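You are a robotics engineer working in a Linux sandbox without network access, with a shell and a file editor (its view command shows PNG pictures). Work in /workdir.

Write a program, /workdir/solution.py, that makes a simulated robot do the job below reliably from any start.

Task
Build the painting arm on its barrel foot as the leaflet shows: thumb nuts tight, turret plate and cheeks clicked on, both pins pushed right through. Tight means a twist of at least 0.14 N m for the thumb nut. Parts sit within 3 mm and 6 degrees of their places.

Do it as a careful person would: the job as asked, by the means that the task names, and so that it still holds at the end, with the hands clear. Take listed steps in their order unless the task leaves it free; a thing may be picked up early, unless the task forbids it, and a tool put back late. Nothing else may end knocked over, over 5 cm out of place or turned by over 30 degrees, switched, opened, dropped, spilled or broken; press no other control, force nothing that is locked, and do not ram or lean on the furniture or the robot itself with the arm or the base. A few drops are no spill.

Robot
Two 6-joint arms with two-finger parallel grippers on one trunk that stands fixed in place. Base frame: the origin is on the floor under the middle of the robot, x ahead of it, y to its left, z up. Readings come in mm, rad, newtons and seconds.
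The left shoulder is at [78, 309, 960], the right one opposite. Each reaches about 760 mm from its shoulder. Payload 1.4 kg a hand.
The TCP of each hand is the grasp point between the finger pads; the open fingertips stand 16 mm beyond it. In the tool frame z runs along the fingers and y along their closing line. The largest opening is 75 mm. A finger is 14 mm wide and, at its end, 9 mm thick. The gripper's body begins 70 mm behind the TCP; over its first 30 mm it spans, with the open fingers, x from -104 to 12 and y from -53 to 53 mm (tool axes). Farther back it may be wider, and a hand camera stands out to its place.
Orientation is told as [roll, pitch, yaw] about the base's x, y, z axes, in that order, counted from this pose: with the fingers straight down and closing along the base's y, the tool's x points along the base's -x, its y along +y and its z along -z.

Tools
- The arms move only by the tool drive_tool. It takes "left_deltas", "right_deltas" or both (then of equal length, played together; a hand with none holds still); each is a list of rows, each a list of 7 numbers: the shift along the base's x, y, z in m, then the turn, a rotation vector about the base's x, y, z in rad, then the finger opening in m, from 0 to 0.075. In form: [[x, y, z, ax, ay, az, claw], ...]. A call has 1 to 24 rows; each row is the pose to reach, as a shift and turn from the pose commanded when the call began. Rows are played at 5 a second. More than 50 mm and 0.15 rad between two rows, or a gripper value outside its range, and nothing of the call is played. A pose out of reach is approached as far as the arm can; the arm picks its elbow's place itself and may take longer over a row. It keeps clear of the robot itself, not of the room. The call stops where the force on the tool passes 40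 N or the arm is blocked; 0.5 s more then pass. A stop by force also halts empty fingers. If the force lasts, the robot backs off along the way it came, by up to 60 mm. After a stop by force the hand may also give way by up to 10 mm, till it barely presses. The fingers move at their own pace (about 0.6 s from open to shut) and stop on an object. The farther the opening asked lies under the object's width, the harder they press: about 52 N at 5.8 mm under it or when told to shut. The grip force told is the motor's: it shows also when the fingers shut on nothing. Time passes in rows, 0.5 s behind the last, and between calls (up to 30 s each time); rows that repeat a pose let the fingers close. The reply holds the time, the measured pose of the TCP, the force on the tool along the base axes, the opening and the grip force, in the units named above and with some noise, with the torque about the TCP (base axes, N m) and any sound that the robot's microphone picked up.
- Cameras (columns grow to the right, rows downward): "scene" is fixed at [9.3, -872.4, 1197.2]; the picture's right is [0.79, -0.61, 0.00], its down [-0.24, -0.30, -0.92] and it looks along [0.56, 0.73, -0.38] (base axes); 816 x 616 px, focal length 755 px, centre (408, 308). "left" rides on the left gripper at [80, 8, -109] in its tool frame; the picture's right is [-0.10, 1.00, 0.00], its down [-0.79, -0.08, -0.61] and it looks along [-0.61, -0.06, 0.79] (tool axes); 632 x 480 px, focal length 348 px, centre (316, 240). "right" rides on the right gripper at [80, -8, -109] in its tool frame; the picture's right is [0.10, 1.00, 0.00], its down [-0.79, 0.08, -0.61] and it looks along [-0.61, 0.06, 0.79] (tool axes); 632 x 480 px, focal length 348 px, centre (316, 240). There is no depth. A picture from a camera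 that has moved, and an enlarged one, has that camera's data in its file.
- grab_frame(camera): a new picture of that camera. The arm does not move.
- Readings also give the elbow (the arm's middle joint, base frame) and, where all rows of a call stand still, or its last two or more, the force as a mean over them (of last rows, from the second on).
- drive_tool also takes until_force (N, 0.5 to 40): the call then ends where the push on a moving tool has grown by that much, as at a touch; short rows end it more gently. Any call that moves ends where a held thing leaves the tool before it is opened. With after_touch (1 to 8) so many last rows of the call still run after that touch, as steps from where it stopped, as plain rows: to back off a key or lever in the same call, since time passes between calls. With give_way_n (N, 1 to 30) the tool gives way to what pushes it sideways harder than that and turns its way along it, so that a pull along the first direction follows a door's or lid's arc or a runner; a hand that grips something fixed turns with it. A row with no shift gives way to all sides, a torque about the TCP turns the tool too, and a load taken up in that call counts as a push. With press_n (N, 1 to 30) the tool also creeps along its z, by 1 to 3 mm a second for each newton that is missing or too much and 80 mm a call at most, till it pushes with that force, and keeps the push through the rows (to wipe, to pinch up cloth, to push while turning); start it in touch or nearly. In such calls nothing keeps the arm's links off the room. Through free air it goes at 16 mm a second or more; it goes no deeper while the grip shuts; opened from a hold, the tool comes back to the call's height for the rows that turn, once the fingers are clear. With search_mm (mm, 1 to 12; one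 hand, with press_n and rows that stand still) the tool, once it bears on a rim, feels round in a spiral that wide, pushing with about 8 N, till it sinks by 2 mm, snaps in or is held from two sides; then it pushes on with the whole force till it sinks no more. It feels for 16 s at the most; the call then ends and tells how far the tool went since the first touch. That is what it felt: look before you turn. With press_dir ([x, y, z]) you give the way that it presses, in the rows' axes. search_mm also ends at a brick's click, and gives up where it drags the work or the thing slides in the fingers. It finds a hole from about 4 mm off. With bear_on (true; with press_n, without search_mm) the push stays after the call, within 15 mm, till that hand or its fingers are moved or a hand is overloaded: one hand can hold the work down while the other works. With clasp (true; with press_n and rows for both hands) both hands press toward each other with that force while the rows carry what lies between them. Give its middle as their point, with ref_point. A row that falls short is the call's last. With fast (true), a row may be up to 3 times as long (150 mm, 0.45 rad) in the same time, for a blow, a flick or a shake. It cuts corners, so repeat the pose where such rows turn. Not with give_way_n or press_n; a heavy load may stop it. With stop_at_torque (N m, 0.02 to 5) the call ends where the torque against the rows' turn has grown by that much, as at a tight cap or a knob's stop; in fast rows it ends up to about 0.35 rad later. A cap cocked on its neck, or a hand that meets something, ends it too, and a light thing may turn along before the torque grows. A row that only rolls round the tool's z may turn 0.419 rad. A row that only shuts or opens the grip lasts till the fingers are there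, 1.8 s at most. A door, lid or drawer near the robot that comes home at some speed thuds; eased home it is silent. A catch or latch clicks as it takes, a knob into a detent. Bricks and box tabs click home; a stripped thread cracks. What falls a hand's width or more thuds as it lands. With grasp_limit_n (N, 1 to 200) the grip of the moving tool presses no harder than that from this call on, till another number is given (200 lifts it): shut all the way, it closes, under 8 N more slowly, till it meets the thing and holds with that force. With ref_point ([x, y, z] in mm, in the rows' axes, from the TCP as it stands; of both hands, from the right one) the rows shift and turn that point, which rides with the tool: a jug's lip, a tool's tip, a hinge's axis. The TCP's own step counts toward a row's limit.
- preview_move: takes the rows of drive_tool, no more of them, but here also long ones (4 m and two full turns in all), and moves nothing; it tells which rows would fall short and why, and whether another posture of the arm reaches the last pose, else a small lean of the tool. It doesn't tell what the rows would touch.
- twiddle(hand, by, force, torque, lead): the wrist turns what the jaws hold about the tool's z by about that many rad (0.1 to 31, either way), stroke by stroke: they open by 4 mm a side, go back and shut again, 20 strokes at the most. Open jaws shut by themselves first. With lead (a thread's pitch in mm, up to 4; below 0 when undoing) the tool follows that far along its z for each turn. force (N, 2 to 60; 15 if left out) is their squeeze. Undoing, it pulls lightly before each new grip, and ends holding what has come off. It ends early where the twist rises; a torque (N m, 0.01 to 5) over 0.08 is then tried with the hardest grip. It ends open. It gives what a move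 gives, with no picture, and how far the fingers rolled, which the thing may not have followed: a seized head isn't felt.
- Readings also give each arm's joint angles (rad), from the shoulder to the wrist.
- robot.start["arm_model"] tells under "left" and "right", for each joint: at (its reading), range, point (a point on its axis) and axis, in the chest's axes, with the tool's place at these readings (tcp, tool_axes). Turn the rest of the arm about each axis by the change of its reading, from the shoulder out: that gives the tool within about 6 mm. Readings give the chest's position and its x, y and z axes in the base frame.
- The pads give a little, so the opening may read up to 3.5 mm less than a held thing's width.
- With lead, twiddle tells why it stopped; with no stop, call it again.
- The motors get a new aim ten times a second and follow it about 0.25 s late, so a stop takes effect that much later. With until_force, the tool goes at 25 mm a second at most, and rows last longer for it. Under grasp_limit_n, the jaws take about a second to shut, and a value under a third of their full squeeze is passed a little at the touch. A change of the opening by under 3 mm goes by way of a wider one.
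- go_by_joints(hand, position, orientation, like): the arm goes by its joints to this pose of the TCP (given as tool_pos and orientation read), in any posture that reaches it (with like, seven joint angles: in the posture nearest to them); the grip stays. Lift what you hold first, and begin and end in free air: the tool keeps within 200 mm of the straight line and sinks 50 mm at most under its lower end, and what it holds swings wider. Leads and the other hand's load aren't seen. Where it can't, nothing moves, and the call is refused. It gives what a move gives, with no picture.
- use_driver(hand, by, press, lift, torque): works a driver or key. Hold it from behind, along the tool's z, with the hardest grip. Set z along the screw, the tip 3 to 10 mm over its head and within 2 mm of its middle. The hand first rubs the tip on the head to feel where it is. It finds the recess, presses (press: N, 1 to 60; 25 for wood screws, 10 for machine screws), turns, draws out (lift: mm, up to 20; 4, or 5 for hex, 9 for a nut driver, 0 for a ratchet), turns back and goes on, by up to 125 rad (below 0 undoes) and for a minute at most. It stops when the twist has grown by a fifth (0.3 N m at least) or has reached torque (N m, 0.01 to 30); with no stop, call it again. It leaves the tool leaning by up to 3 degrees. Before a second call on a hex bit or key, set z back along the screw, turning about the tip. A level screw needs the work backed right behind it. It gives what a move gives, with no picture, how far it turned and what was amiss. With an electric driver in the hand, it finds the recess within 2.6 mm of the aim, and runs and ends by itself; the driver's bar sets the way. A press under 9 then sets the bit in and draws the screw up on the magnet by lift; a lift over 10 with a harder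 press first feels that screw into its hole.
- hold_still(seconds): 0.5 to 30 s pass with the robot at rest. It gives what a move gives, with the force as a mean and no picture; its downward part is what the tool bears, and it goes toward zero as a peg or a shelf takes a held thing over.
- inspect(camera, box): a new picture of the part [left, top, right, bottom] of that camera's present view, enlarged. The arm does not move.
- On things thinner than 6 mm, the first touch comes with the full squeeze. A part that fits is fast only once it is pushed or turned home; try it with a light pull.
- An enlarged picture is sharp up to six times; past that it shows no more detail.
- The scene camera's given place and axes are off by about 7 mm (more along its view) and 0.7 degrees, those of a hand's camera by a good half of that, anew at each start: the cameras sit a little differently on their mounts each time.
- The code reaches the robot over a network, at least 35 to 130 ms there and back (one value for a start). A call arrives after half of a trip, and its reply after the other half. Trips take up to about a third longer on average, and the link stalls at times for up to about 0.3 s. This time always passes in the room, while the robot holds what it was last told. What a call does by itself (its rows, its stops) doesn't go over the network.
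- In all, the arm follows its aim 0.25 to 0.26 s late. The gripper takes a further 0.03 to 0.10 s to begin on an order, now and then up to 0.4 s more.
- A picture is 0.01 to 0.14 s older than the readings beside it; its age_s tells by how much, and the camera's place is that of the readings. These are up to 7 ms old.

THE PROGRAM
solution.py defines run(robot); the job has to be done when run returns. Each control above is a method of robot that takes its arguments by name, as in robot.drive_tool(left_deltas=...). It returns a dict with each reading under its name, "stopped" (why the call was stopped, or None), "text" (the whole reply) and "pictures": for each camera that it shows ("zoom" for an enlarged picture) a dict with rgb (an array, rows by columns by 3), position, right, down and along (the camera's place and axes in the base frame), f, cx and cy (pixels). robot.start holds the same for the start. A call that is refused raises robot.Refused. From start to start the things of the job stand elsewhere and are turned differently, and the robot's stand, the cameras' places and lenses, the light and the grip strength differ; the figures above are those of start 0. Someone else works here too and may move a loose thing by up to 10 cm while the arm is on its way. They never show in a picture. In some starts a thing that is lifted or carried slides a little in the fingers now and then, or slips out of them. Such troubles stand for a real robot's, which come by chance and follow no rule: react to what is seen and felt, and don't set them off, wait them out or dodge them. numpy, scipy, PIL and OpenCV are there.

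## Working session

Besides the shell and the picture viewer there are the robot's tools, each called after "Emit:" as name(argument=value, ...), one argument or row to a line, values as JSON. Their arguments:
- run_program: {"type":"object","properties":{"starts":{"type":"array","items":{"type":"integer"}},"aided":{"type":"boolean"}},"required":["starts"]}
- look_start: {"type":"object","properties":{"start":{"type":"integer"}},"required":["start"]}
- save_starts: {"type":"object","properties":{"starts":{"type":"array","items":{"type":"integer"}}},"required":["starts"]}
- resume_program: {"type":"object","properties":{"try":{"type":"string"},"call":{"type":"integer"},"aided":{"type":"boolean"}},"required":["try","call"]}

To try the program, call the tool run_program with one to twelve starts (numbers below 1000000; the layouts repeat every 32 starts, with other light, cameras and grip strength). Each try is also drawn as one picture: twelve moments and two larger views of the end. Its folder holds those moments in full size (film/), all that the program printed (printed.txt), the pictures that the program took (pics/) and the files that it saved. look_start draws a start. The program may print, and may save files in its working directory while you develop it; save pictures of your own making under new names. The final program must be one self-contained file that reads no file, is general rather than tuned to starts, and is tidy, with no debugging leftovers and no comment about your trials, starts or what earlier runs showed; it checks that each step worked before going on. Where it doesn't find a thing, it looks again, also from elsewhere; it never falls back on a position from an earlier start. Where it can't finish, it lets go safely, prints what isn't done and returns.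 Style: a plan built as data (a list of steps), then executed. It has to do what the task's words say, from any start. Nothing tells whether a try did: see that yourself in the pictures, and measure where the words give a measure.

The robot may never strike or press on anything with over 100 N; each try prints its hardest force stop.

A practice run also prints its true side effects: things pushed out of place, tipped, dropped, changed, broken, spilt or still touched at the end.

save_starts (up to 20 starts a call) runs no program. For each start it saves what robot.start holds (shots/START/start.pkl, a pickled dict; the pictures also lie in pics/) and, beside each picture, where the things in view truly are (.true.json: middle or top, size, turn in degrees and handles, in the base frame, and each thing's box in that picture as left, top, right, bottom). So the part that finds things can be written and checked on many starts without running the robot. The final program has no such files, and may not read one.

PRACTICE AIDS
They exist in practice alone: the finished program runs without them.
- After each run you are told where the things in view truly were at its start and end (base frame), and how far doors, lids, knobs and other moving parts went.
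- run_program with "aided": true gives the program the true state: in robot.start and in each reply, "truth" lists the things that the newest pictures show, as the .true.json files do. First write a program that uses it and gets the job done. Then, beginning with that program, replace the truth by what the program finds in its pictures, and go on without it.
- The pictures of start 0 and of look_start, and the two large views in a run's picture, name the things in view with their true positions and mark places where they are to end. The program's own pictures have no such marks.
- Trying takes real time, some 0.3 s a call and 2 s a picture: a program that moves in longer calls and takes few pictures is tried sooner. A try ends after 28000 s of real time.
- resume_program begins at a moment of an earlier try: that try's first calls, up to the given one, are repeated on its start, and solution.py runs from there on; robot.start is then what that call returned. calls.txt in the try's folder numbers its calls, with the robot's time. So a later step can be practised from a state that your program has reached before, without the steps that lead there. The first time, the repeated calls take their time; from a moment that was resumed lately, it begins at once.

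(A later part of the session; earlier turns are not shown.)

```bash
cd /workdir && cat src/25_arm.py src/30_vision.py
```

```text
# ---------------------------------------------------------------- the arms

SIDES = {"right": 1, "left": -1}
DOWN = np.diag([-1.0, 1, -1])
LOW = vec(-2.583, -1.536, 0.035, -1.536, 0.035, -2.059)
HIGH = vec(3.019, 2.059, 3.054, 1.536, 3.107, 2.059)
UPRIGHT, PARKED = vec(0, 0.7, 1.1, 1.3, np.pi / 2, 0), vec(-0.45, -0.15, 1.3, 1.2, np.pi / 2, 0)
WRIST_TO_TCP = vec(44, 0, 166.3)
WIDEST = 75.0
FINGER_SECTIONS = [(16, -5.1, 0, 2.95), (1, -18.3, 0, 5.3), (-14, -32.3, 1, 8.4), (-29, -44.8, 1.75, 15.2),
                   (-42, -62.8, 3.1, 20.1), (-49, -96, 3, 24), (-62, -96, 3, 25)]


def finger(side):
    """One finger with its pad at y = 0."""
    layers = [layer(rect(back, 6.1, side * inner, side * outer), z) for z, back, inner, outer in FINGER_SECTIONS]
    return [np.r_[a, b] for a, b in zip(layers, layers[1:])]


FINGERS = {side: Shape(finger(side)) for side in (1, -1)}
FINGER_STEPS = [(16.3, -7, 8.5), (5.2, -32, 9.7), (-10, -32, 17.5), (-12.7, -53, 17.5), (-33, -81, 23.5), (-47, -96, 26)]
FINGER_BULK = [box(back, 7, 0, outer, z - 24, z) for z, back, outer in FINGER_STEPS]
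FINGER_TIP, FINGER_ROOT = Shape(FINGER_BULK[:2], step=2), Shape(FINGER_BULK[2:], step=4)
PALM = Shape([box(-102, 11, -51, 51, -94, -68), turned(-44, 0, [(29, -92), (29, -192)], n=10),
              box(-94, -70, -18, 18, -112, -92)], step=8)
LENS = Shape([prism(circle(85.7, -120.4, 15.3, 4, 82 * DEG), -20, 20, 1), box(0, 80, -14, 14, -127, -115)], step=8)
LIMBS = [Shape([box(-42, 42, -45, 45, -45, 305)], step=15),
         Shape([np.r_[box(-45, 45, -42, 42, -40, 85), box(200, 282, -42, 42, 22, 96)]], step=15),
         Shape([box(-32, 68, -32, 32, -30, 108)], step=10)]
TRUNK = Shape([box(-62, 152, -425, 425, -167, -104), turned(0, 0, [(112, -104), (112, 500)], n=12),
               *mirrored(turned(60, 300, [(62, -104), (62, 50)], n=10), 1)], step=25)


def off_the_trunk(tools):
    """For tool poses from the chest, whether the robot would let the gripper come that near to its platform."""
    points = np.r_[box(-96, 7, -46, 46, -70, -47), box(-32, 7, -30, 30, -10, 5), box(-60, 7, -38, 38, -33, -13)]
    heights = (points @ tools[:, :3, :3].swapaxes(1, 2) + tools[:, None, :3, 3]) @ TRUNK.solids[0].normals.T
    return norm((heights + TRUNK.solids[0].offsets).clip(0), axis=2).min(1) > 28


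def fingers_at(T, opening):
    return [(FINGERS[side], T @ pose((0, side * opening / 2, 0))) for side in (1, -1)]


def limb_poses(side, q):
    """Upper arm, forearm, wrist and tool for these joint angles, from the chest."""
    A = rz(side * q[0])
    upper = pose(vec(60, -300 * side, 0) + 20 * A[:, 0], A @ ry(q[1]))
    fore = pose(put(upper, (0, 0, 264)), A @ ry(q[1] + q[2] - np.pi / 2))
    W = A @ ry(q[1] + q[2] + q[3] - np.pi)
    wrist = pose(put(fore, (245, 0, 60)) - 74 * W[:, 2], W)
    R = W @ rx(-side * (q[4] - np.pi / 2)) @ rz(-side * q[5]) @ DOWN
    return upper, fore, wrist, pose(wrist[:3, 3] + R @ WRIST_TO_TCP, R)


def joint_axes(side, q):
    """A point on each joint's axis, its direction, and the torque (N m) that the arm's weight puts on it."""
    upper, fore, wrist, tool = limb_poses(side, q)
    points = np.array([(60, -300 * side, 0), upper[:3, 3], fore[:3, 3], put(wrist, (0, 0, 74)), *[wrist[:3, 3]] * 2])
    axes = np.array([side * EZ, *[upper[:3, 1]] * 3, -side * wrist[:3, 0], side * tool[:3, 2]])
    centres = np.r_[(points[1:4] + points[2:5]) / 2, [points[4] + 70 * tool[:3, 2]]]
    borne = vec(1.5, 1.0, 0.5, 0.9) * (vec(1, 2, 3, 5) >= np.arange(6)[:, None])
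    levers = (borne[..., None] * (centres - points[:, None])).sum(1)
    return points, axes, 9.81e-3 * (np.cross(levers, -EZ) * axes).sum(1)


def joints_for(side, T):
    """The joint angles for tool poses (..., 4, 4) from the chest; nan where there are none."""
    R = T[..., :3, :3]
    w = T[..., :3, 3] - R @ WRIST_TO_TCP - (60, -300 * side, 0)
    bearing = np.arctan2(w[..., 1], w[..., 0])
    c, s, U = np.cos(bearing)[..., None], np.sin(bearing)[..., None], R * (-1, 1, -1)
    ahead, left, up = c * U[..., 0, :] + s * U[..., 1, :], c * U[..., 1, :] - s * U[..., 0, :], U[..., 2, :]
    pitch = np.arctan2(ahead[..., 2], up[..., 2])
    front = np.cos(pitch)[..., None] * ahead - np.sin(pitch)[..., None] * up
    r, z = np.hypot(w[..., 0], w[..., 1]) - 20 + 74 * np.sin(pitch), w[..., 2] + 74 * np.cos(pitch)
    forearm_length = np.hypot(245, 60)
    cos = (r * r + z * z - 264 ** 2 - forearm_length ** 2) / (2 * 264 * forearm_length)
    bend = np.where(np.abs(cos) < 0.99, np.arccos(cos.clip(-1, 1)), np.nan)
    shoulder = np.arctan2(r, z) - np.arctan2(forearm_length * np.sin(bend), 264 + forearm_length * cos)
    elbow = bend + np.arctan2(60, 245)
    return np.stack([side * bearing, shoulder, elbow, np.pi + pitch - shoulder - elbow,
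                     np.pi / 2 + side * np.arcsin(left[..., 2].clip(-1, 1)),
                     side * np.arctan2(front[..., 1], front[..., 0])], -1)


def leeway(q):
    """How far the nearest joint is from its end."""
    return np.nan_to_num(np.minimum(q - LOW, HIGH - q).min(-1), nan=-1.0)


class Arm:
    """One arm: where its tool truly is for given joint readings, learned from its camera's pictures.

    The errors are a Kalman filter's state: joint offsets, sag under the arm's weight, the shoulder's place,
    the camera's mount, a local rest that changes slowly with the posture, and the encoders' rounding.
    """
    OFFSET, SAG, BASE, MOUNT, LOCAL, ROUNDING = (slice(k, k + 6) for k in range(0, 36, 6))
    LOCAL_SPREAD, ROUNDING_SPREAD = spread(0.7, 0.12), np.eye(6) * 0.0007 ** 2

    def __init__(self, hand, chest, mount):
        self.hand, self.side, self.chest, self.mount = hand, SIDES[hand], chest, mount
        self.errors = np.zeros(36)
        self.errors[self.SAG] = (0, 0.0008, 0.002, 0.009, 0.025, 0)
        self.cov = block_diag(np.diag((vec(0.6, 0.8, 1.0, 2, 2, 2) * DEG) ** 2),
                              np.diag(vec(0, 0.0006, 0.003, 0.005, 0.01, 0) ** 2), spread((9, 12, 4), 0.5),
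                              spread(1.5, 0.4), self.LOCAL_SPREAD, self.ROUNDING_SPREAD)
        self.q = self.aim = None
        self.aim_checks = 0
        self.opening = self.width = WIDEST
        self.load = None

    def take(self, reply):
        """Takes in the readings of a reply."""
        q = np.delete(reply[self.hand + "_joint angles"], 2)
        self.read = pose(reply[self.hand + "_tool_pos"],
                         Rotation.from_euler("xyz", reply[self.hand + "_orientation"]).as_matrix() @ DOWN)
        self.width = reply[self.hand + "_width"]
        self.force = vec(*reply.get(self.hand + "_mean force", reply[self.hand + "_force"]))
        self.torque = vec(*reply[self.hand + "_wrist_torque"])
        if self.q is not None and (q != self.q).any():
            kept = np.ones(36)
            kept[self.LOCAL], kept[self.ROUNDING] = np.exp(-norm(q - self.q) / 0.5), 0
            self.errors *= kept
            self.cov *= np.outer(kept, kept)
            self.cov[self.LOCAL, self.LOCAL] += (1 - kept[self.LOCAL][0] ** 2) * self.LOCAL_SPREAD
            self.cov[self.ROUNDING, self.ROUNDING] += self.ROUNDING_SPREAD
        self.q = q

    def imagined(self, q, width, load):
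        """The same arm at other joint readings, with another load."""
        arm = copy.copy(self)
        arm.q, arm.width, arm.load = q, width, load
        return arm

    def shoulder(self):
        return put(self.chest, (60, -300 * self.side, 0))

    def forget_aim(self):
        """Takes the commanded pose (from the chest) to be the one that is read."""
        self.aim, self.aim_checks = limb_poses(self.side, self.q)[3], 1

    def check_aim(self):
        """In free air the readings scatter about the commanded pose."""
        self.aim_checks = min(self.aim_checks + 1, 3)
        self.aim = nudged(self.aim, gap(self.aim, limb_poses(self.side, self.q)[3]) / self.aim_checks)

    def aimed(self):
        """The true pose that the tool is commanded to."""
        return self.tool(joints_for(self.side, self.aim))

    def true_angles(self, q):
        e = self.errors
        return q + e[self.OFFSET] + e[self.ROUNDING] * (q is self.q) + e[self.SAG] * joint_axes(self.side, q)[2]

    def base(self):
        return nudged(self.chest, self.errors[self.BASE], self.shoulder())

    def tool(self, q=None):
        """The tool's true pose on the mat for these readings (the present ones if none)."""
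        T = self.base() @ limb_poses(self.side, self.true_angles(self.q if q is None else q))[3]
        return nudged(T @ nudged(pose(), self.errors[self.MOUNT]), self.errors[self.LOCAL])

    def slopes(self, pivot):
        """How the tool's pose, about the pivot, changes with the errors."""
        def rigid(R, about):
            return np.block([[R, np.cross(R.T, pivot - about).T], [np.zeros((3, 3)), R]])

        points, axes, torques = joint_axes(self.side, self.true_angles(self.q))
        base, T = self.base(), self.tool()
        points, axes = put(base, points), axes @ base[:3, :3].T
        J = np.r_[np.cross(axes, pivot - points).T, axes.T]
        return np.c_[J, J * torques, rigid(np.eye(3), points[0]), rigid(T[:3, :3], T[:3, 3]),
                     rigid(np.eye(3), T[:3, 3]), J]

    def camera(self):
        """The camera's pose and its covariance."""
        T = self.tool() @ self.mount
        H = self.slopes(T[:3, 3])
        return T, H @ self.cov @ H.T

    def learn(self, seen, cov):
        """Takes in a measured pose of the camera."""
        before, H = self.errors.copy(), self.slopes(seen[:3, 3])
        gain = self.cov @ H.T @ np.linalg.inv(H @ self.cov @ H.T + cov)
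        for _ in range(3):
            self.errors = before + gain @ (gap(self.tool() @ self.mount, seen) + H @ (self.errors - before))
        self.cov = self.cov - gain @ H @ self.cov
        self.cov = (self.cov + self.cov.T) / 2

    def rough_joints(self, T):
        """Joint readings for many true tool poses, good enough to plan with."""
        return joints_for(self.side, inv(self.base()) @ T) - (self.true_angles(UPRIGHT) - UPRIGHT)

    def joints(self, T):
        """The joint readings at which the tool truly has this pose; nan if there are none."""
        q = self.rough_joints(T)
        for _ in range(2):
            if leeway(q) > -0.5:
                q = q + self.rough_joints(T) - self.rough_joints(self.tool(q))
        return q

    def bodies(self, q=None):
        """The arm as (shape, pose) bodies: two fingers, palm, lens, then the limbs from the wrist back."""
        q = self.q if q is None else q
        T, base = self.tool(q), self.base()
        limbs = [(shape, base @ P) for shape, P in zip(LIMBS, limb_poses(self.side, self.true_angles(q)))]
        return [*fingers_at(T, self.width), (PALM, T), (LENS, T), *limbs[::-1]]

# ---------------------------------------------------------------- pictures and edge fitting

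MAT_TINT = vec(-0.08, 0.08)
LIFT = (255 * (np.arange(256) / 255) ** 0.6).astype(np.float32)


def picture_pose(picture):
    u, _, v = np.linalg.svd(np.column_stack([picture["right"], picture["down"], picture["along"]]))
    return pose(picture["position"], u @ v)


def sample(image, uv):
    uv = np.asarray(uv)
    flat = (uv.reshape(len(uv), -1, 2) - 0.5).astype(np.float32)
    values = cv2.remap(image, flat[..., 0], flat[..., 1], cv2.INTER_LINEAR, borderMode=cv2.BORDER_REPLICATE)
    return values.reshape(uv.shape[:-1] + image.shape[2:])


class View:
    """A picture with its camera's pose, and the bodies that may stand in its way."""

    def __init__(self, picture, T, blockers=()):
        self.rgb, self.T, self.blockers = picture["rgb"], T, list(blockers)
        self.f, self.middle = picture["f"], vec(picture["cx"], picture["cy"])
        self.size = vec(*self.rgb.shape[1::-1])
        self.lifted = cv2.GaussianBlur(LIFT[self.rgb], (0, 0), 0.7)
        self.cast, self.masks = None, {}

    def tint(self):
        """Redness, blueness and brightness, as logarithms."""
        r, g, b = np.moveaxis(np.log(cv2.GaussianBlur(self.rgb.astype(np.float32), (0, 0), 1.2) + 4), 2, 0)
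        return np.dstack([r - g, b - g, g])

    def colour_cast(self):
        if self.cast is None:
            tints = sample(self.tint, [self.middle, *self.pixel(GRID[0][self.shows(GRID[0])])])
            likely = tints[(tints[:, 2] > 4.1) & (norm(tints[:, :2] - MAT_TINT, axis=1) < 0.15)]
            self.cast = np.median(likely[:, :2], 0) - MAT_TINT if len(likely) > 15 else np.zeros(2)
        return self.cast

    def mat(self):
        """Where the picture shows the bare, pale blue mat."""
        redness, blueness = np.moveaxis(self.tint[..., :2] - self.colour_cast() - MAT_TINT, 2, 0)
        bare = (np.abs(blueness - redness - 0.07) < 0.15) & (np.abs(blueness + redness) < 0.1) & (self.tint[..., 2] > 3.9)
        return cv2.erode(bare.astype(np.uint8), np.ones((5, 5)), borderValue=0).astype(np.float32)

    @property
    def eye(self):
        return self.T[:3, 3]

    def depth(self, points):
        return (np.asarray(points) - self.eye) @ self.T[:3, 2]

    def pixel(self, points):
        c = (np.asarray(points, float) - self.eye) @ self.T[:3, :3]
        return self.middle + self.f * c[..., :2] / np.maximum(c[..., 2:], 1.0)

    def ray(self, uv):
        xy = (np.asarray(uv, float) - self.middle) / self.f
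        return unit(np.concatenate([xy, np.ones_like(xy[..., :1])], -1) @ self.T[:3, :3].T)

    def on_level(self, uv, z=0.0):
        d = self.ray(uv)
        return self.eye + d * ((z - self.eye[2]) / np.minimum(d[..., 2:], -1e-3))

    def shows(self, points, border=3):
        uv = self.pixel(points)
        return (self.depth(points) > 20) & (uv > border).all(-1) & (uv < self.size - border).all(-1)

    def slopes(self, points, normals, pivot):
        """How many pixels the points move along the normals for each part of a small shift and turn."""
        c = (points - self.eye) @ self.T[:3, :3]
        g = np.c_[normals, -(normals * c[:, :2]).sum(1) / c[:, 2]] * (self.f / c[:, 2:]) @ self.T[:3, :3].T
        return np.c_[g, np.cross(points - pivot, g)]

    def obstacles(self, bodies, centre, radius):
        """What may hide a ball from this view: pieces of the bodies and of the robot."""
        return before(placed(bodies) + placed(self.blockers, 0.7), self.eye, centre, radius)

    def outline(self, shape, T, obstacles, most=350):
        """The shape's edge points that this view shows: (points, tangents, weights)."""
        to_eye = unit(put(inv(T), self.eye) - shape.points)
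        a, b = (to_eye * shape.n1).sum(1), (to_eye * shape.n2).sum(1)
        facing = np.where(shape.smooth, a * b < 0, np.maximum(a, b) > 0.08)
        facing &= np.abs((to_eye * shape.tangents).sum(1)) < 0.96
        index = np.flatnonzero(facing & self.shows(put(T, shape.points), 5))
        index = index[::max(1, len(index) // (2 * most))]
        index = index[~hidden_by(placed([(shape, T)]) + obstacles, self.eye, put(T, shape.points[index]))]
        index = index[np.linspace(0, len(index) - 1, min(most, len(index))).astype(int)]
        weights = shape.weights[index] * np.where(a[index] * b[index] < 0, 1.0, 0.6)
        return put(T, shape.points[index]), shape.tangents[index] @ T[:3, :3].T, weights


class Probes:
    """Search lines across a model's projected lines, with the likely places of the true line on each."""

    def __init__(self, view, points, tangents, weights, pivot, cov, ridge=False):
        uv = view.pixel(points)
        along = unit(view.pixel(points + 0.1 * tangents) - uv)
        self.normals = np.c_[-along[:, 1], along[:, 0]]
        self.J = view.slopes(points, self.normals, pivot)
        self.weights, self.uv, self.ridge = weights, uv, ridge
        doubt = np.sqrt(((self.J @ cov) * self.J).sum(1))
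        self.reach = int(np.clip(2.6 * np.percentile(doubt, 80) + 4, 5, 60))
        across = np.arange(-self.reach, self.reach + 1.0)[:, None] * self.normals[:, None]
        if ridge:
            bases = view.pixel(points[:, None] + np.linspace(-7, 7, 9)[:, None] * tangents[:, None])
            grey = sample(view.lifted, bases[:, :, None] + across[:, None]).mean((1, 3))
            width = max(1.0, view.f / 650)
            strength = (ndimage.gaussian_filter1d(grey, 0.6 * width) - ndimage.gaussian_filter1d(grey, 2.0 * width)).clip(0)
            level, self.sharpness = strength / (strength + 0.35), 0.25 * width
        else:
            bases = uv[:, None] + np.array([-2.0, 0, 2])[:, None] * along[:, None]
            colour = sample(view.lifted, bases[:, :, None] + across[:, None])
            strength = norm(np.gradient(colour.mean(1), axis=1), axis=-1)
            aslant = norm(colour[:, 2] - colour[:, 0], axis=-1) / 4
            clean = (strength - 1.3 * aslant - 0.5).clip(0)
            level, self.sharpness = clean / (clean + 4.0), 0.6
        before, after = np.roll(strength, 1, 1), np.roll(strength, -1, 1)
        peak = (strength >= before) & (strength > after)
        peak[:, [0, -1]] = False
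        self.level = level * peak * np.sqrt(strength / (ndimage.maximum_filter1d(strength, 9, axis=1) + 1e-6))
        bend = np.minimum(before - 2 * strength + after, -1e-6)
        self.places = np.arange(-self.reach, self.reach + 1.0) + (0.5 * (before - after) / bend).clip(-0.5, 0.5)

    def field(self, blur):
        out = self.level.copy()
        for k in range(1, min(int(2 * blur) + 1, self.reach)):
            fall = np.exp(-0.5 * (k / blur) ** 2)
            out[:, k:] = np.maximum(out[:, k:], fall * self.level[:, :-k])
            out[:, :-k] = np.maximum(out[:, :-k], fall * self.level[:, k:])
        return (out - 0.7 * out.mean(1, keepdims=True)) * self.weights[:, None]

    def scores(self, steps, blur):
        index = np.rint(steps @ self.J.T + self.reach).astype(np.int32).clip(0, 2 * self.reach)
        return self.field(blur).ravel()[index + np.arange(len(self.J)) * (2 * self.reach + 1)].sum(1)

    def nearest(self, step, blur):
        """For each line, the offset of its best match and that match's worth."""
        miss = self.places - (self.J @ step)[:, None]
        worth = self.level / (1 + (miss / blur) ** 2) ** 2
        rows, best = np.arange(len(worth)), worth.argmax(1)
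        return self.places[rows, best], worth[rows, best]


class Fit:
    """A fitted pose, its covariance about the pivot, and how well the pictures bear it out (0 to 1)."""

    def __init__(self, T, cov, score=0.0, support=0.0, probes=()):
        self.T, self.cov, self.score, self.support, self.probes = T, cov, score, support, probes

    def doubt(self):
        """The largest deviation in mm and in degrees."""
        return (np.sqrt(np.linalg.eigvalsh(self.cov[:3, :3])[-1]),
                np.sqrt(np.linalg.eigvalsh(self.cov[3:, 3:])[-1]) / DEG)


def search(probes, offset, prior, cov):
    """The step that best lays the model's lines on the pictures', by narrowing random search."""
    total = sum(p.weights.sum() for p in probes)
    J = np.vstack([p.J for p in probes])
    best, cloud = np.zeros(6), cov
    for count in (1500, 500, 300, 300):
        pixels = np.sqrt(((J @ cloud) * J).sum(1).mean())
        if pixels < 0.8:
            break
        steps = best + RANDOM.standard_normal((count, 6)) @ np.linalg.cholesky(cloud).T
        steps[0] = best
        away = steps + offset
        score = sum(p.scores(steps, max(1.0, pixels / 3)) for p in probes) / total
        order = np.argsort(0.006 * ((away @ prior) * away).sum(1) - score)
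        best = steps[order[0]]
        leaders = steps[order[:20]] - best
        cloud = 0.3 * leaders.T @ leaders / 20 + 0.03 * cloud
    return best


def fit_pose(make_probes, T0, cov, pivot, rounds=3):
    """Fits a pose to pictures. The pivot (own frame) is the point that the prior covariance refers to."""
    prior = np.linalg.inv(cov)
    T, doubt, fit = T0, cov, Fit(T0, cov)
    for k in range(rounds):
        probes = make_probes(T, put(T, pivot), doubt)
        if sum(len(p.J) for p in probes) < 12:
            return Fit(T0, cov)
        offset = gap(T0 @ pose(pivot), T @ pose(pivot))
        step = search(probes, offset, prior, doubt) if k < rounds - 1 else np.zeros(6)
        for blur in (3.0, 2.0, 1.5, 1.2, 1.2):
            H, g, support = prior.copy(), -prior @ offset, 0.0
            for p in probes:
                target, worth = p.nearest(step, blur * (0.7 if p.ridge else 1))
                w = worth * p.weights / p.sharpness ** 2 / 4
                H += (p.J * w[:, None]).T @ p.J
                g += p.J.T @ (w * target)
                support += worth @ p.weights
            step = np.linalg.solve(H, g)
        T = nudged(T, step, put(T, pivot))
        fit = Fit(T, np.linalg.inv(H), support / sum(p.weights.sum() for p in probes), support, probes)
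        fit.step = step
        doubt = fit.cov + doubt * (0.15 if k < rounds - 2 else 0.01)
    return fit


def sights_of(views, bodies, centre, radius):
    return [(view, view.obstacles(bodies, centre, radius)) for view in views]


def fit_shape(shape, T0, cov, sights, rounds=3, most=300):
    """Fits a shape's pose to (view, obstacles) pairs. The covariance is taken about the shape's centre."""
    def make_probes(T, about, doubt):
        outlines = [(view, view.outline(shape, T, obstacles, most)) for view, obstacles in sights]
        return [Probes(view, *lines, about, doubt) for view, lines in outlines if len(lines[0]) > 3]

    return fit_pose(make_probes, T0, cov, shape.centre, rounds)
```

```bash
cd /workdir && cat src/35_locate.py src/40_room.py src/45_find.py
```

```text
# ---------------------------------------------------------------- where a camera is, from the mat's grid

def grid_lines():
    xs, ys = np.arange(-170.0, 111, CELL), np.arange(-350.0, 311, CELL)
    lengthwise = [(x, y + CELL / 2, 0) for x in xs for y in ys[:-1]]
    crosswise = [(x + CELL / 2, y, 0) for x in xs[:-1] for y in ys]
    return np.array(lengthwise + crosswise), np.array([EY] * len(lengthwise) + [EX] * len(crosswise))


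CELL = 20.0
GRID = grid_lines()


def grid_probes(view, T, pivot, cov):
    points, tangents = put(T, GRID[0]), GRID[1] @ T[:3, :3].T
    ok = view.shows(points, 8) & (view.depth(points) < 1.7 * view.f)
    points, tangents = points[ok], tangents[ok]
    if len(points):
        strip = points[:, None] + np.linspace(-8, 8, 7)[:, None] * tangents[:, None]
        ok = sample(view.mat, view.pixel(strip)).min(1) > 0.9
        if ok.sum() > 3:
            return [Probes(view, points[ok], tangents[ok], np.ones(ok.sum()), pivot, cov, ridge=True)]
    return []


def square_to_grid(view):
    """Turns the view's pose till the grid's lines run along the axes. Tells whether it found enough."""
    grey = view.lifted.mean(2)
    ridges = (cv2.GaussianBlur(grey, (0, 0), 1.0) - cv2.GaussianBlur(grey, (0, 0), 2.2)).clip(0) * view.mat
    lines = cv2.createLineSegmentDetector(0, 1.0, 0.6).detect((ridges * 200).clip(0, 255).astype(np.uint8))[0]
    lines = np.zeros((0, 4)) if lines is None else lines[:, 0] + 0.5
    length = norm(lines[:, :2] - lines[:, 2:], axis=1)
    lines, length = lines[length > 12], length[length > 12]
    if len(lines) < 12:
        return False
    for blur in (0.12, 0.08, 0.05, 0.03, 0.02, 0.01, 0.01):
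        normal = unit(np.cross(view.ray(lines[:, :2]), view.ray(lines[:, 2:])))
        axis = np.eye(3)[np.abs(normal[:, :2]).argmin(1)]
        miss, J = (normal * axis).sum(1), np.cross(normal, axis)
        Jw = J * (length / (1 + (miss / blur) ** 2) ** 2)[:, None]
        view.T = nudged(view.T, np.r_[0, 0, 0, np.linalg.solve(Jw.T @ J + np.eye(3), -Jw.T @ miss)])
    return True


def step_to_grid(view):
    """Shifts a squared view's pose, by under half a cell, till the grid's pitch and lines agree."""
    grey = view.lifted.mean(2)
    rows, columns = np.nonzero(view.mat)
    ridges = (grey - cv2.GaussianBlur(grey, (0, 0), 2.5)).clip(-3, 3)[rows, columns]
    floor = view.on_level(np.c_[columns, rows] + 0.5) - view.eye
    near = norm(floor, axis=1) < 490
    sums = [np.bincount(np.rint(floor[near, k] * 4 + 2000).astype(int), ridges[near], 4001) for k in (0, 1)]
    trials = []
    for scale in np.arange(0.86, 1.14, 0.002):
        bins = (np.arange(-2000, 2001) / 4 * scale % CELL * 2).astype(int) % 40
        folds = [ndimage.gaussian_filter1d(np.bincount(bins, s, 40), 1.0, mode="wrap") for s in sums]
        trials.append((sum(f.max() for f in folds), scale, [(f.argmax() + 0.5) / 2 for f in folds]))
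    _, scale, phases = max(trials)
    shift = (-vec(*phases) - view.eye[:2]) % CELL - CELL / 2
    view.T = shifted(view.T, np.r_[shift, view.eye[2] * (scale - 1)])


def outline_of(view, marks, bodies, most):
    """The edges that the view shows of the marks, which are some of the bodies."""
    lines = [view.outline(s, T, view.obstacles([b for b in bodies if b[0] is not s], put(T, s.centre), s.radius), most)
             for s, T in marks]
    return [np.concatenate(column) for column in zip(*lines)]


def fit_camera(views, cov, bodies, marks, rounds=3, pivot=None):
    """Moves the views of one camera to where the grid and the marks (fixed bodies) show them to be."""
    def make_probes(T, about, doubt):
        probes = [p for view in views for p in grid_probes(view, T, about, doubt)]
        for view, (points, tangents, weights) in outlines:
            ok = view.shows(put(T, points), 5)
            if ok.sum() > 3:
                probes.append(Probes(view, put(T, points[ok]), tangents[ok] @ T[:3, :3].T, weights[ok] / 2, about, doubt))
        return probes

    outlines = [(view, outline_of(view, marks, bodies, 200)) for view in views]
    fit = fit_pose(make_probes, pose(), cov, views[0].eye if pivot is None else pivot, rounds)
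    for view in views:
        view.T = inv(fit.T) @ view.T
    return fit


def cell_scores(view, bodies, reach):
    """How well the fixed edges agree with the view's pose shifted by whole cells: [(score, shift)], best first."""
    scores, (points, tangents, weights) = [], outline_of(view, bodies, bodies, 300)
    for i, j in itertools.product(range(-reach, reach + 1), repeat=2):
        shift = vec(i, j, 0) * CELL
        ok = view.shows(points - shift)
        score = 0.0
        if ok.sum() > 3:
            probes = Probes(view, points[ok] - shift, tangents[ok], weights[ok], view.eye, np.zeros((6, 6)))
            score = probes.scores(np.zeros((1, 6)), 1.0)[0]
        scores.append((score, shift))
    return sorted(scores, key=lambda s: -s[0])


def find_mat(picture):
    """The fixed camera's pose in the mat's frame; None if the mat isn't seen."""
    view = View(picture, picture_pose(picture))
    blueness = (view.tint[..., 1] - view.tint[..., 0]).clip(-0.1, 0.25) * (view.tint[..., 2] > 4.1)
    rim = np.vstack([np.linspace(a, b, 30) for a, b in itertools.pairwise(np.resize(rect(-1, 1, -1, 1), (5, 2)))])
    inner, outer = (layer((-30, -20) + rim * (vec(150, 340) + reach), 0) for reach in (-14, 20))
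    origins = layer(list(itertools.product(range(300, 720, 5), range(-260, 260, 5))), MAT_HEIGHT)
    contrast = np.subtract(*(sample(blueness, view.pixel(origins[:, None] + ring)).mean(1) for ring in (inner, outer)))
    origin, fixed, trials = origins[contrast.argmax()], [(MAT, pose()), (BARREL.shape, pose())], []
    for shift in [(0, 0, 0), (14, 0, 0), (-14, 0, 0), (0, 14, 0), (0, -14, 0)]:
        trial = View(picture, shifted(view.T, -origin - shift))
        fit = fit_camera([trial], spread(8, 0.8), fixed, fixed, rounds=5)
        trials.append((fit.score, trial.T))
    score, T = max(trials, key=lambda trial: trial[0])
    return T if score > 0.25 else None


def true_mount(views, mount):
    """A hand camera's pose on its tool, from pictures of the open fingers (views in the tool's frame)."""
    def make_probes(T, about, doubt):
        probes, fingers = [], fingers_at(T, WIDEST)
        for view, k in itertools.product(views, (0, 1)):
            lines = view.outline(*fingers[k], placed([fingers[1 - k]]))
            sure = (lines[2] == 1) & (put(inv(T), lines[0])[:, 2] > -38)
            probes.append(Probes(view, *(column[sure] for column in lines), about, doubt))
        return probes

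    return inv(fit_pose(make_probes, pose(), spread(5, 0.4), 10 * EZ, 4).T) @ mount


# ---------------------------------------------------------------- room to move

MARGINS, MAP_CELLS = (1.0, 3.0, 7.0, 14.0, 14.0), (1.0, 1.5, 3.0, 4.0, 4.0)
FLOORS = np.r_[np.add(MARGINS[:4], TABLE), 45]    # the last map also leaves room for things that have been moved
MAP_LOW, MAP_HIGH = vec(-700, -760), vec(460, 760)
TIGHT, ROOMY, WIDE = (0, 1, 2), (1, 2, 3), (4, 4, 4)


@functools.lru_cache(300)
def tops(shape, place, level):
    """The heights of a placed shape, grown by a margin, as (slices, patch) pieces of a map."""
    T, margin, cell, patches = np.reshape(place, (4, 4)), MARGINS[level], MAP_CELLS[level], []
    for solid in shape.solids:
        normals, corners = solid.normals @ T[:3, :3].T, put(T, solid.corners)[:, :2]
        low, high = ((np.clip(c, MAP_LOW, MAP_HIGH) - MAP_LOW) // cell
                     for c in (corners.min(0) - margin - cell, corners.max(0) + margin + cell))
        x, y = (MAP_LOW[k] + (np.arange(low[k], high[k]) + 0.5) * cell for k in (0, 1))
        top, bottom = np.full((2, len(x), len(y)), vec(1e4, -1e4)[:, None, None], np.float32)
        for n, d in zip(normals, solid.offsets - normals @ T[:3, 3] - margin):
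            z = -(n[0] * x[:, None] + n[1] * y + d) / (n[2] if abs(n[2]) > 1e-4 else 1e-4)
            np.minimum(top, z, top) if n[2] >= -1e-4 else np.maximum(bottom, z, bottom)
        patches.append((tuple(map(slice, low.astype(int), high.astype(int))), np.where(top > bottom, top, TABLE)))
    return patches


class Room:
    """The space above a set of bodies, as height maps with narrower and wider margins."""

    def __init__(self, bodies):
        self.bodies, self.maps = bodies, {}

    def heights(self, level):
        if level not in self.maps:
            size = ((MAP_HIGH - MAP_LOW) // MAP_CELLS[level]).astype(int)
            heights = self.maps[level] = np.full(size, FLOORS[level], np.float32)
            for shape, T in self.bodies:
                for where, patch in tops(shape, tuple(T.ravel()), level):
                    np.maximum(heights[where], patch, heights[where])
        return self.maps[level]

    def headroom(self, points, level):
        heights = self.heights(level)
        i, j = (((points[..., k] - MAP_LOW[k]) / MAP_CELLS[level]).astype(np.int32).clip(0, heights.shape[k] - 1)
                for k in (0, 1))
        return points[..., 2] - heights[i, j]

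    def takes(self, poses, points, level):
        """For each pose, whether the points that ride on it are all in the free."""
        rows, points = poses[:, :3].astype(np.float32), np.c_[points, np.ones(len(points))].T.astype(np.float32)
        return np.concatenate([self.headroom((rows[k:k + 200] @ points).swapaxes(1, 2), level).min(1) > 0
                               for k in range(0, len(rows), 200)] + [np.zeros(0, bool)])

    def takes_hand(self, tools, openings, levels, rough=False):
        """For each tool pose, whether the hand has room with its fingers that far open."""
        free, halves = np.ones(len(tools), bool), np.minimum(np.reshape(openings, (-1, 1)), WIDEST) / 2
        for shape, step, level, side in ((FINGER_TIP, 3.5, levels[0], 1), (FINGER_TIP, 3.5, levels[0], -1),
                                         (PALM, 11, levels[2], 0), (LENS, 11, levels[2], 0),
                                         (FINGER_ROOT, 6, levels[1], 1), (FINGER_ROOT, 6, levels[1], -1)):
            poses = shifted(tools, side * halves * tools[:, :3, 1])[free]
            free[free] = self.takes(poses, (shape.hull if rough else shape.cover(step)) * (1, side or 1, 1), level)
        return free

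    def takes_path(self, arm, path, levels, openings):
        """Whether the arm, with what it holds, can pass through these joint readings."""
        limbs = np.array([limb_poses(arm.side, q) for q in path])
        ends = [arm.tool(path[k]) @ inv(arm.base() @ limbs[k, 3]) for k in (0, -1)]
        tools = np.array([(ends[0] + share * (ends[1] - ends[0])) @ arm.base() @ T
                          for share, T in zip(np.linspace(0, 1, len(path)), limbs[:, 3])])
        return (all(self.takes_hand(tools, opening, levels).all() for opening in openings)
                and all(self.takes(arm.base() @ limbs[:, k], LIMBS[k].cover(20), 3).all() for k in (1, 2))
                and (not arm.load or self.takes(tools @ arm.load.in_hand, arm.load.shape.cover(4), levels[0]).all()))

    def exits(self, arm, q, opening):
        """Ways up into the open from these joint readings: (height, joint readings to pass)."""
        found = []
        for back in (0, 40):
            out = arm.joints(backed(arm.tool(q), back)) if back else q
            if back and not (leeway(out) > 0.04 and self.takes_path(arm, np.array([out]), TIGHT, [opening])):
                break
            for lift in (0, 30, 60, 100, 150, 220):
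                up = raised(arm, out, lift)
                if up is not None and (not lift or self.takes_path(arm, joint_line(arm, out, up)[1:], TIGHT, [opening])):
                    found.append((lift + back, [out] * bool(back) + [up] * bool(lift)))
            if len(found) > 2 or arm.load:
                break
        return found

    def route(self, arm, goal, opening):
        """The legs (joint readings, opening) of a way to the goal, as low as is safe; None if there is none."""
        pairs = sorted(itertools.product(self.exits(arm, arm.q, arm.width), self.exits(arm, goal, opening)),
                       key=lambda pair: pair[0][0] + pair[1][0])
        for detour in ([], [PARKED]):
            for (_, out), (_, back_in) in pairs:
                down = [*detour, *back_in[::-1], goal]
                across = [[arm.q, *out][-1], *down[:len(detour) + 1]]
                if all(self.takes_path(arm, joint_line(arm, a, b), WIDE, {arm.width, opening})
                       for a, b in itertools.pairwise(across)):
                    return [(q, None) for q in out] + [(q, None if arm.load else opening) for q in down]
        return None

    def passable(self, arm, tool, opening, load=None):
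        """Whether the arm has a way from its parking place to the tool's pose."""
        q = arm.joints(tool)
        return leeway(q) > 0.04 and self.route(arm.imagined(PARKED, opening, load), q, opening) is not None


def pieces(A, B, step):
    """In how many steps of that length a move between two poses is made; a turn counts at an arm of 300 mm."""
    move = gap(A, B)
    return max(norm(move[:3]), 300 * norm(move[3:])) / step


def joint_line(arm, a, b, step=12.0):
    tools = [limb_poses(arm.side, q)[3] for q in np.linspace(a, b, 7)]
    return np.linspace(a, b, int(6 * max(pieces(A, B, step) for A, B in zip(tools, tools[1:]))) + 2)


def raised(arm, q, lift):
    """The joint readings with the tool that much higher, and nearer to the shoulder if need be."""
    T = arm.tool(q)
    inward = unit((arm.shoulder() - T[:3, 3]) * (1, 1, 0))
    for share in (0, 0.3, 0.6, 1, -0.3):
        up = arm.joints(shifted(T, lift * (EZ + share * inward))) if lift else q
        if leeway(up) > 0.04 or not lift:
            return up
    return None


# ---------------------------------------------------------------- finding loose parts

COLOURS = {  # ranges of hue (degrees), saturation and brightness
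    "red": ((-25, 8), (0.55, 9), (2.5, 9)), "orange": ((-70, -45), (0.5, 9), (3, 9)),
    "brass": ((-88, -70), (0.5, 9), (3, 9)), "wood": ((-80, -42), (0.13, 0.45), (4.2, 9)),
    "blue": ((90, 130), (0.45, 9), (2.5, 9)), "green": ((-165, -125), (0.45, 9), (3, 9)),
    "pink": ((0, 30), (0.2, 0.5), (4.3, 9)), "dark": ((-180, 180), (0, 0.3), (0, 4.25)),
    "white": ((-180, 180), (0, 0.085), (4.25, 9))}
TIPS = layer(list(itertools.product(range(-28, 29, 4), repeat=2)), 0) * DEG
VOXEL = vec(5, 5, 7)
SEARCHED = np.stack(np.meshgrid(np.arange(-225, 240, VOXEL[0]), np.arange(-500, 460, VOXEL[1]),
                                np.arange(-7, 50, VOXEL[2]), indexing="ij"), -1)


def coloured(view, colour):
    """Where the view shows the colour. White counts only near edges, for the table is white as well."""
    if colour not in view.masks:
        redness, blueness = np.moveaxis(view.tint[..., :2] - view.colour_cast(), 2, 0)
        values = (np.arctan2(blueness, redness) / DEG, np.hypot(redness, blueness), view.tint[..., 2])
        mask = np.all([(low <= v) & (v <= high) for v, (low, high) in zip(values, COLOURS[colour])], 0)
        if colour == "white":
            reach = np.ones((int(view.f * 9 / norm(view.eye - view.on_level(view.size * (0.5, 0.3)))) | 1,) * 2)
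            mask &= cv2.morphologyEx(view.tint[..., 2], cv2.MORPH_GRADIENT, reach) > 0.2
        view.masks[colour] = mask.astype(np.uint8)
    return view.masks[colour]


def open_ground(view, bodies):
    """Where the view is not taken up by the bodies."""
    size = (view.size // 5).astype(int)
    uv = (np.stack(np.meshgrid(*map(np.arange, size)), -1).reshape(-1, 2) + 0.5) * view.size / size
    free = ~hidden_by(placed(view.blockers + bodies, 2.0), view.eye, view.on_level(uv, 3.0))
    return cv2.resize(free.reshape(size[::-1]).astype(np.uint8), view.rgb.shape[1::-1], interpolation=cv2.INTER_NEAREST)


def peaks(share, places, least, most):
    """The middles of the highest patches in a map of the places, the highest first."""
    found = []
    while share.max() > least and len(found) < most:
        top = np.unravel_index(share.argmax(), share.shape)
        labels = ndimage.label(share > 0.7 * share.max())[0]
        patch = places[labels == labels[top]]
        patch = patch[norm(patch - places[top], axis=1) < 40, :]
        found.append(patch.mean(0))
        share[cKDTree(patch[:, :2]).query(places[:, :, 0, :2], distance_upper_bound=16)[0] < 16] = 0
    return found


def blobs(views, bodies, colours):
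    """For each colour, the middles of the small spaces that most views show in it, the surest first."""
    points, weights = SEARCHED.reshape(-1, 3), []
    seen, hits = np.zeros(len(points)), {colour: np.zeros(len(points)) for colour in colours}
    for view in views:
        index = np.flatnonzero(view.shows(points))
        u, v = view.pixel(points[index]).astype(int).T
        weights.append(open_ground(view, bodies) / np.float32(sum(norm(o.eye - view.eye) < 1 for o in views) ** 0.4))
        seen[index] += weights[-1][v, u]
        for colour in colours:
            hits[colour][index] += weights[-1][v, u] * coloured(view, colour)[v, u]
    found, by_the_cloth = {}, (SEARCHED[..., 0] > 145) & (SEARCHED[..., 1] > 260)
    for colour in colours:
        share = (hits[colour] / (seen + 0.5) * (seen > 1.2)).reshape(SEARCHED.shape[:3])
        share = ndimage.gaussian_filter(share, (0.7, 0.7, 0.5), mode="nearest")
        share -= ndimage.grey_opening(share, (13, 13, 1) if colour in ("wood", "green") else (8, 8, 1))
        share *= np.where((SEARCHED[..., 0] > (240 if colour == "red" else 192)) | by_the_cloth, 0.5, 1)
        found[colour] = peaks(share * (1 - SEARCHED[..., 2] / 250), SEARCHED, 0.15, 10)
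    if "white" in colours:
        found["white"] = eyelets(views, weights) + found["white"]
    return found


def eyelets(views, weights):
    """The middles of upright spacers: where the views show a dark hole in a bright ring."""
    places = np.stack(np.meshgrid(np.arange(-225, 240, 1.3), np.arange(-500, 460, 1.3), (0.0, 12.0), indexing="ij"), -1)
    ring = np.zeros((9, 9), np.uint8)
    ring[[0, 4, 8, 4, 1, 1, 7, 7], [4, 0, 4, 8, 1, 7, 1, 7]] = 1
    hits, seen = np.zeros((2, *places.shape[:3]))
    for (view, weight), k in itertools.product(zip(views, weights), (0, 1)):
        uv = view.pixel(places[:, :, k])
        light, weight = sample(view.tint[..., 2], uv), sample(np.pad(weight[1:-1, 1:-1], 1), uv)
        hits[..., k] += weight * (cv2.erode(light, ring) - light).clip(0, 0.3)
        seen[..., k] += weight
    return peaks(hits / (seen + 1), places - 6 * EZ, 0.04, 6)


def laid(kind, T, ground, tips):
    """The part let down from T onto the ground, with that of the tips in which it lies lowest: (pose, tipped)."""
    middle = put(T, kind.middle)
    points = (put(T, kind.shape.cover(5)) - middle) @ Rotation.from_rotvec(tips).as_matrix().swapaxes(1, 2)
    heights = -ground.headroom(points + middle * (1, 1, 0), 0).min(1) - MARGINS[0]
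    best = (heights + 1.5 * norm(tips, axis=1)).argmin()
    return nudged(T, np.r_[0, 0, heights[best] - middle[2], tips[best]], middle), tips[best].any()


def ways_to_lie(kind, rest, spot, ground):
    """The poses with this side up in which the part's coloured middle is over the spot: [(pose, tipped)]."""
    found = []
    for yaw in np.arange(0, 359 / kind.symmetry(rest), min(20, 900 / kind.shape.radius)) * DEG:
        T = pose(R=rz(yaw)) @ rest
        T = shifted(T, (spot - put(T, kind.tinted.mean(0))) * (1, 1, 0))
        around = (put(T, kind.shape.cover(5)) - put(T, kind.middle)) * (1.15, 1.15, 0)
        floor = -ground.headroom(around + put(T, kind.middle) * (1, 1, 0), 0) - MARGINS[0]
        found += [(shifted(T, level * EZ), False) for level in (0, TABLE) if (np.abs(floor - level) < 1).mean() > 0.35]
        if np.ptp(floor) > 1:
            axis = np.cross(unit((floor - floor.mean()).clip(-6, 6) @ around), EZ)
            found += [laid(kind, T, ground, tips) for tips in (TIPS, 12 * DEG * axis[None], 24 * DEG * axis[None])]
    return found


def overlaps(kind, poses, spot, sights):
    """For each pose, how well the outline of the part's coloured piece matches the patches of that colour."""
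    shares, corners = np.zeros(len(poses)), np.array([put(T, kind.tinted_corners) for T in poses])
    for view, _ in sights:
        scale = 24 * view.depth(spot) / view.f / (norm(np.ptp(kind.tinted_corners, axis=0)) / 2 + 5)
        window = view.pixel(spot) + (np.stack(np.meshgrid(range(48), range(48)), -1) - 24) / scale
        patch = sample(coloured(view, kind.colour), window) > 0
        for k, uv in enumerate((view.pixel(corners) - view.pixel(spot)) * scale + 24):
            drawn = cv2.fillConvexPoly(np.zeros((48, 48), np.uint8), cv2.convexHull(np.rint(uv).astype(np.int32)), 1)
            shares[k] += (drawn & patch).sum() / max((drawn | patch).sum(), 1)
    return shares / len(sights)


def lying_doubt(shift, turn, tipped):
    return spread((shift, shift, 0.6 * shift), 0.7 * turn) if tipped else spread((shift, shift, 0.3), (0.4, 0.4, turn))


def colour_match(kind, T, sights):
    """How well the views bear out the part's colours at that pose, from 0 to 1."""
    def share(points, *colours):
        return np.mean([np.max([sample(coloured(view, c), view.pixel(put(T, points))) for c in colours], 0)
                        for view, _ in sights])

    if kind.colour == "red":
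        return np.sqrt(share(kind.tinted, "red") * share(kind.untinted, "dark", "red"))
    return max(share(kind.tinted, kind.colour), 0.5 * (kind.colour == "white"))


def clearest(views, bodies, spot, radius, count=4):
    """The views that show the ball round the spot best, one for each standpoint, as (view, obstacles)."""
    around, ranked, chosen = np.r_[np.eye(3), -np.eye(3)[:2]], [], []
    for view in views:
        if view.shows(spot + 6 * around, 5).all():
            obstacles = view.obstacles(bodies, spot, radius)
            shown = 1 - hidden_by(obstacles, view.eye, spot + 9 * around + 4 * EZ).mean()
            whole = view.shows(spot + 0.7 * radius * around).all()
            if shown > 0.3:
                ranked.append((norm(view.eye - spot) / view.f / shown ** 2 * (1 if whole else 2), view, obstacles))
    for _, view, obstacles in sorted(ranked, key=lambda entry: entry[0]):
        if all(norm(view.eye - other.eye) > 30 for other, _ in chosen):
            chosen.append((view, obstacles))
    return chosen[:count]


def recognise(kind, spot, views, bodies):
    """The best fit of a part of this kind whose coloured middle is near the spot; None if there is none."""
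    ground, guesses = Room(bodies), []
    sights = clearest(views, bodies, spot, norm(kind.shape.hull - kind.tinted.mean(0), axis=1).max() + 5)
    for ways in filter(None, (ways_to_lie(kind, rest, spot, ground) for rest, _ in kind.rests if sights)):
        matches = vec(*[colour_match(kind, T, sights) for T, _ in ways])
        matches *= (matches > 0.2) * (0.2 + overlaps(kind, [T for T, _ in ways], spot, sights))
        guesses += [(matches[k] * 0.97 ** rank, *ways[k]) for rank, k in enumerate(np.argsort(-matches)[:8])]
    guesses.sort(key=lambda guess: -guess[0])
    fits = [judged(kind, T, tipped, 3.5, sights, ground, 60) for match, T, tipped in guesses[:18] if match > 0.4 * guesses[0][0]]
    fits = [judged(kind, fit.T, fit.tipped, 1.5, sights, ground, 200) for fit in sorted(fits, key=lambda f: -f.score)[:3]]
    best = max(fits, key=lambda fit: fit.score, default=None)
    return best and (right_way_round(kind, best, sights, ground) if best.score > 0.15 else best)


def judged(kind, T, tipped, doubt, sights, ground, most):
    """A fit whose score takes in the colours, and whether the part would lie so."""
    fit = fit_shape(kind.shape, T, lying_doubt(doubt, 3 * doubt, tipped), sights, most=most)
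    sunk = np.abs(ground.headroom(put(fit.T, kind.shape.cover(5)), 0).min() + MARGINS[0]) if tipped else 0
    fit.evidence = fit.support * (1 - 0.2 / max(fit.score, 0.01))
    fit.score *= (0.6 + 0.4 * colour_match(kind, fit.T, sights)) * fit.support / (fit.support + 20)
    fit.tipped, fit.score = tipped, fit.score - 0.01 * min(sunk, 8)
    return fit


def right_way_round(kind, fit, sights, ground):
    """Of the half turns that give the part much the same outline, the one that the most edges bear out."""
    fits = [judged(kind, fit.T @ flip, fit.tipped, 1.2, sights, ground, 2000) for flip in kind.flips]
    log("flips", [(f.score, f.evidence) for f in fits])  # DEV
    return max(fits, key=lambda f: f.evidence)
```

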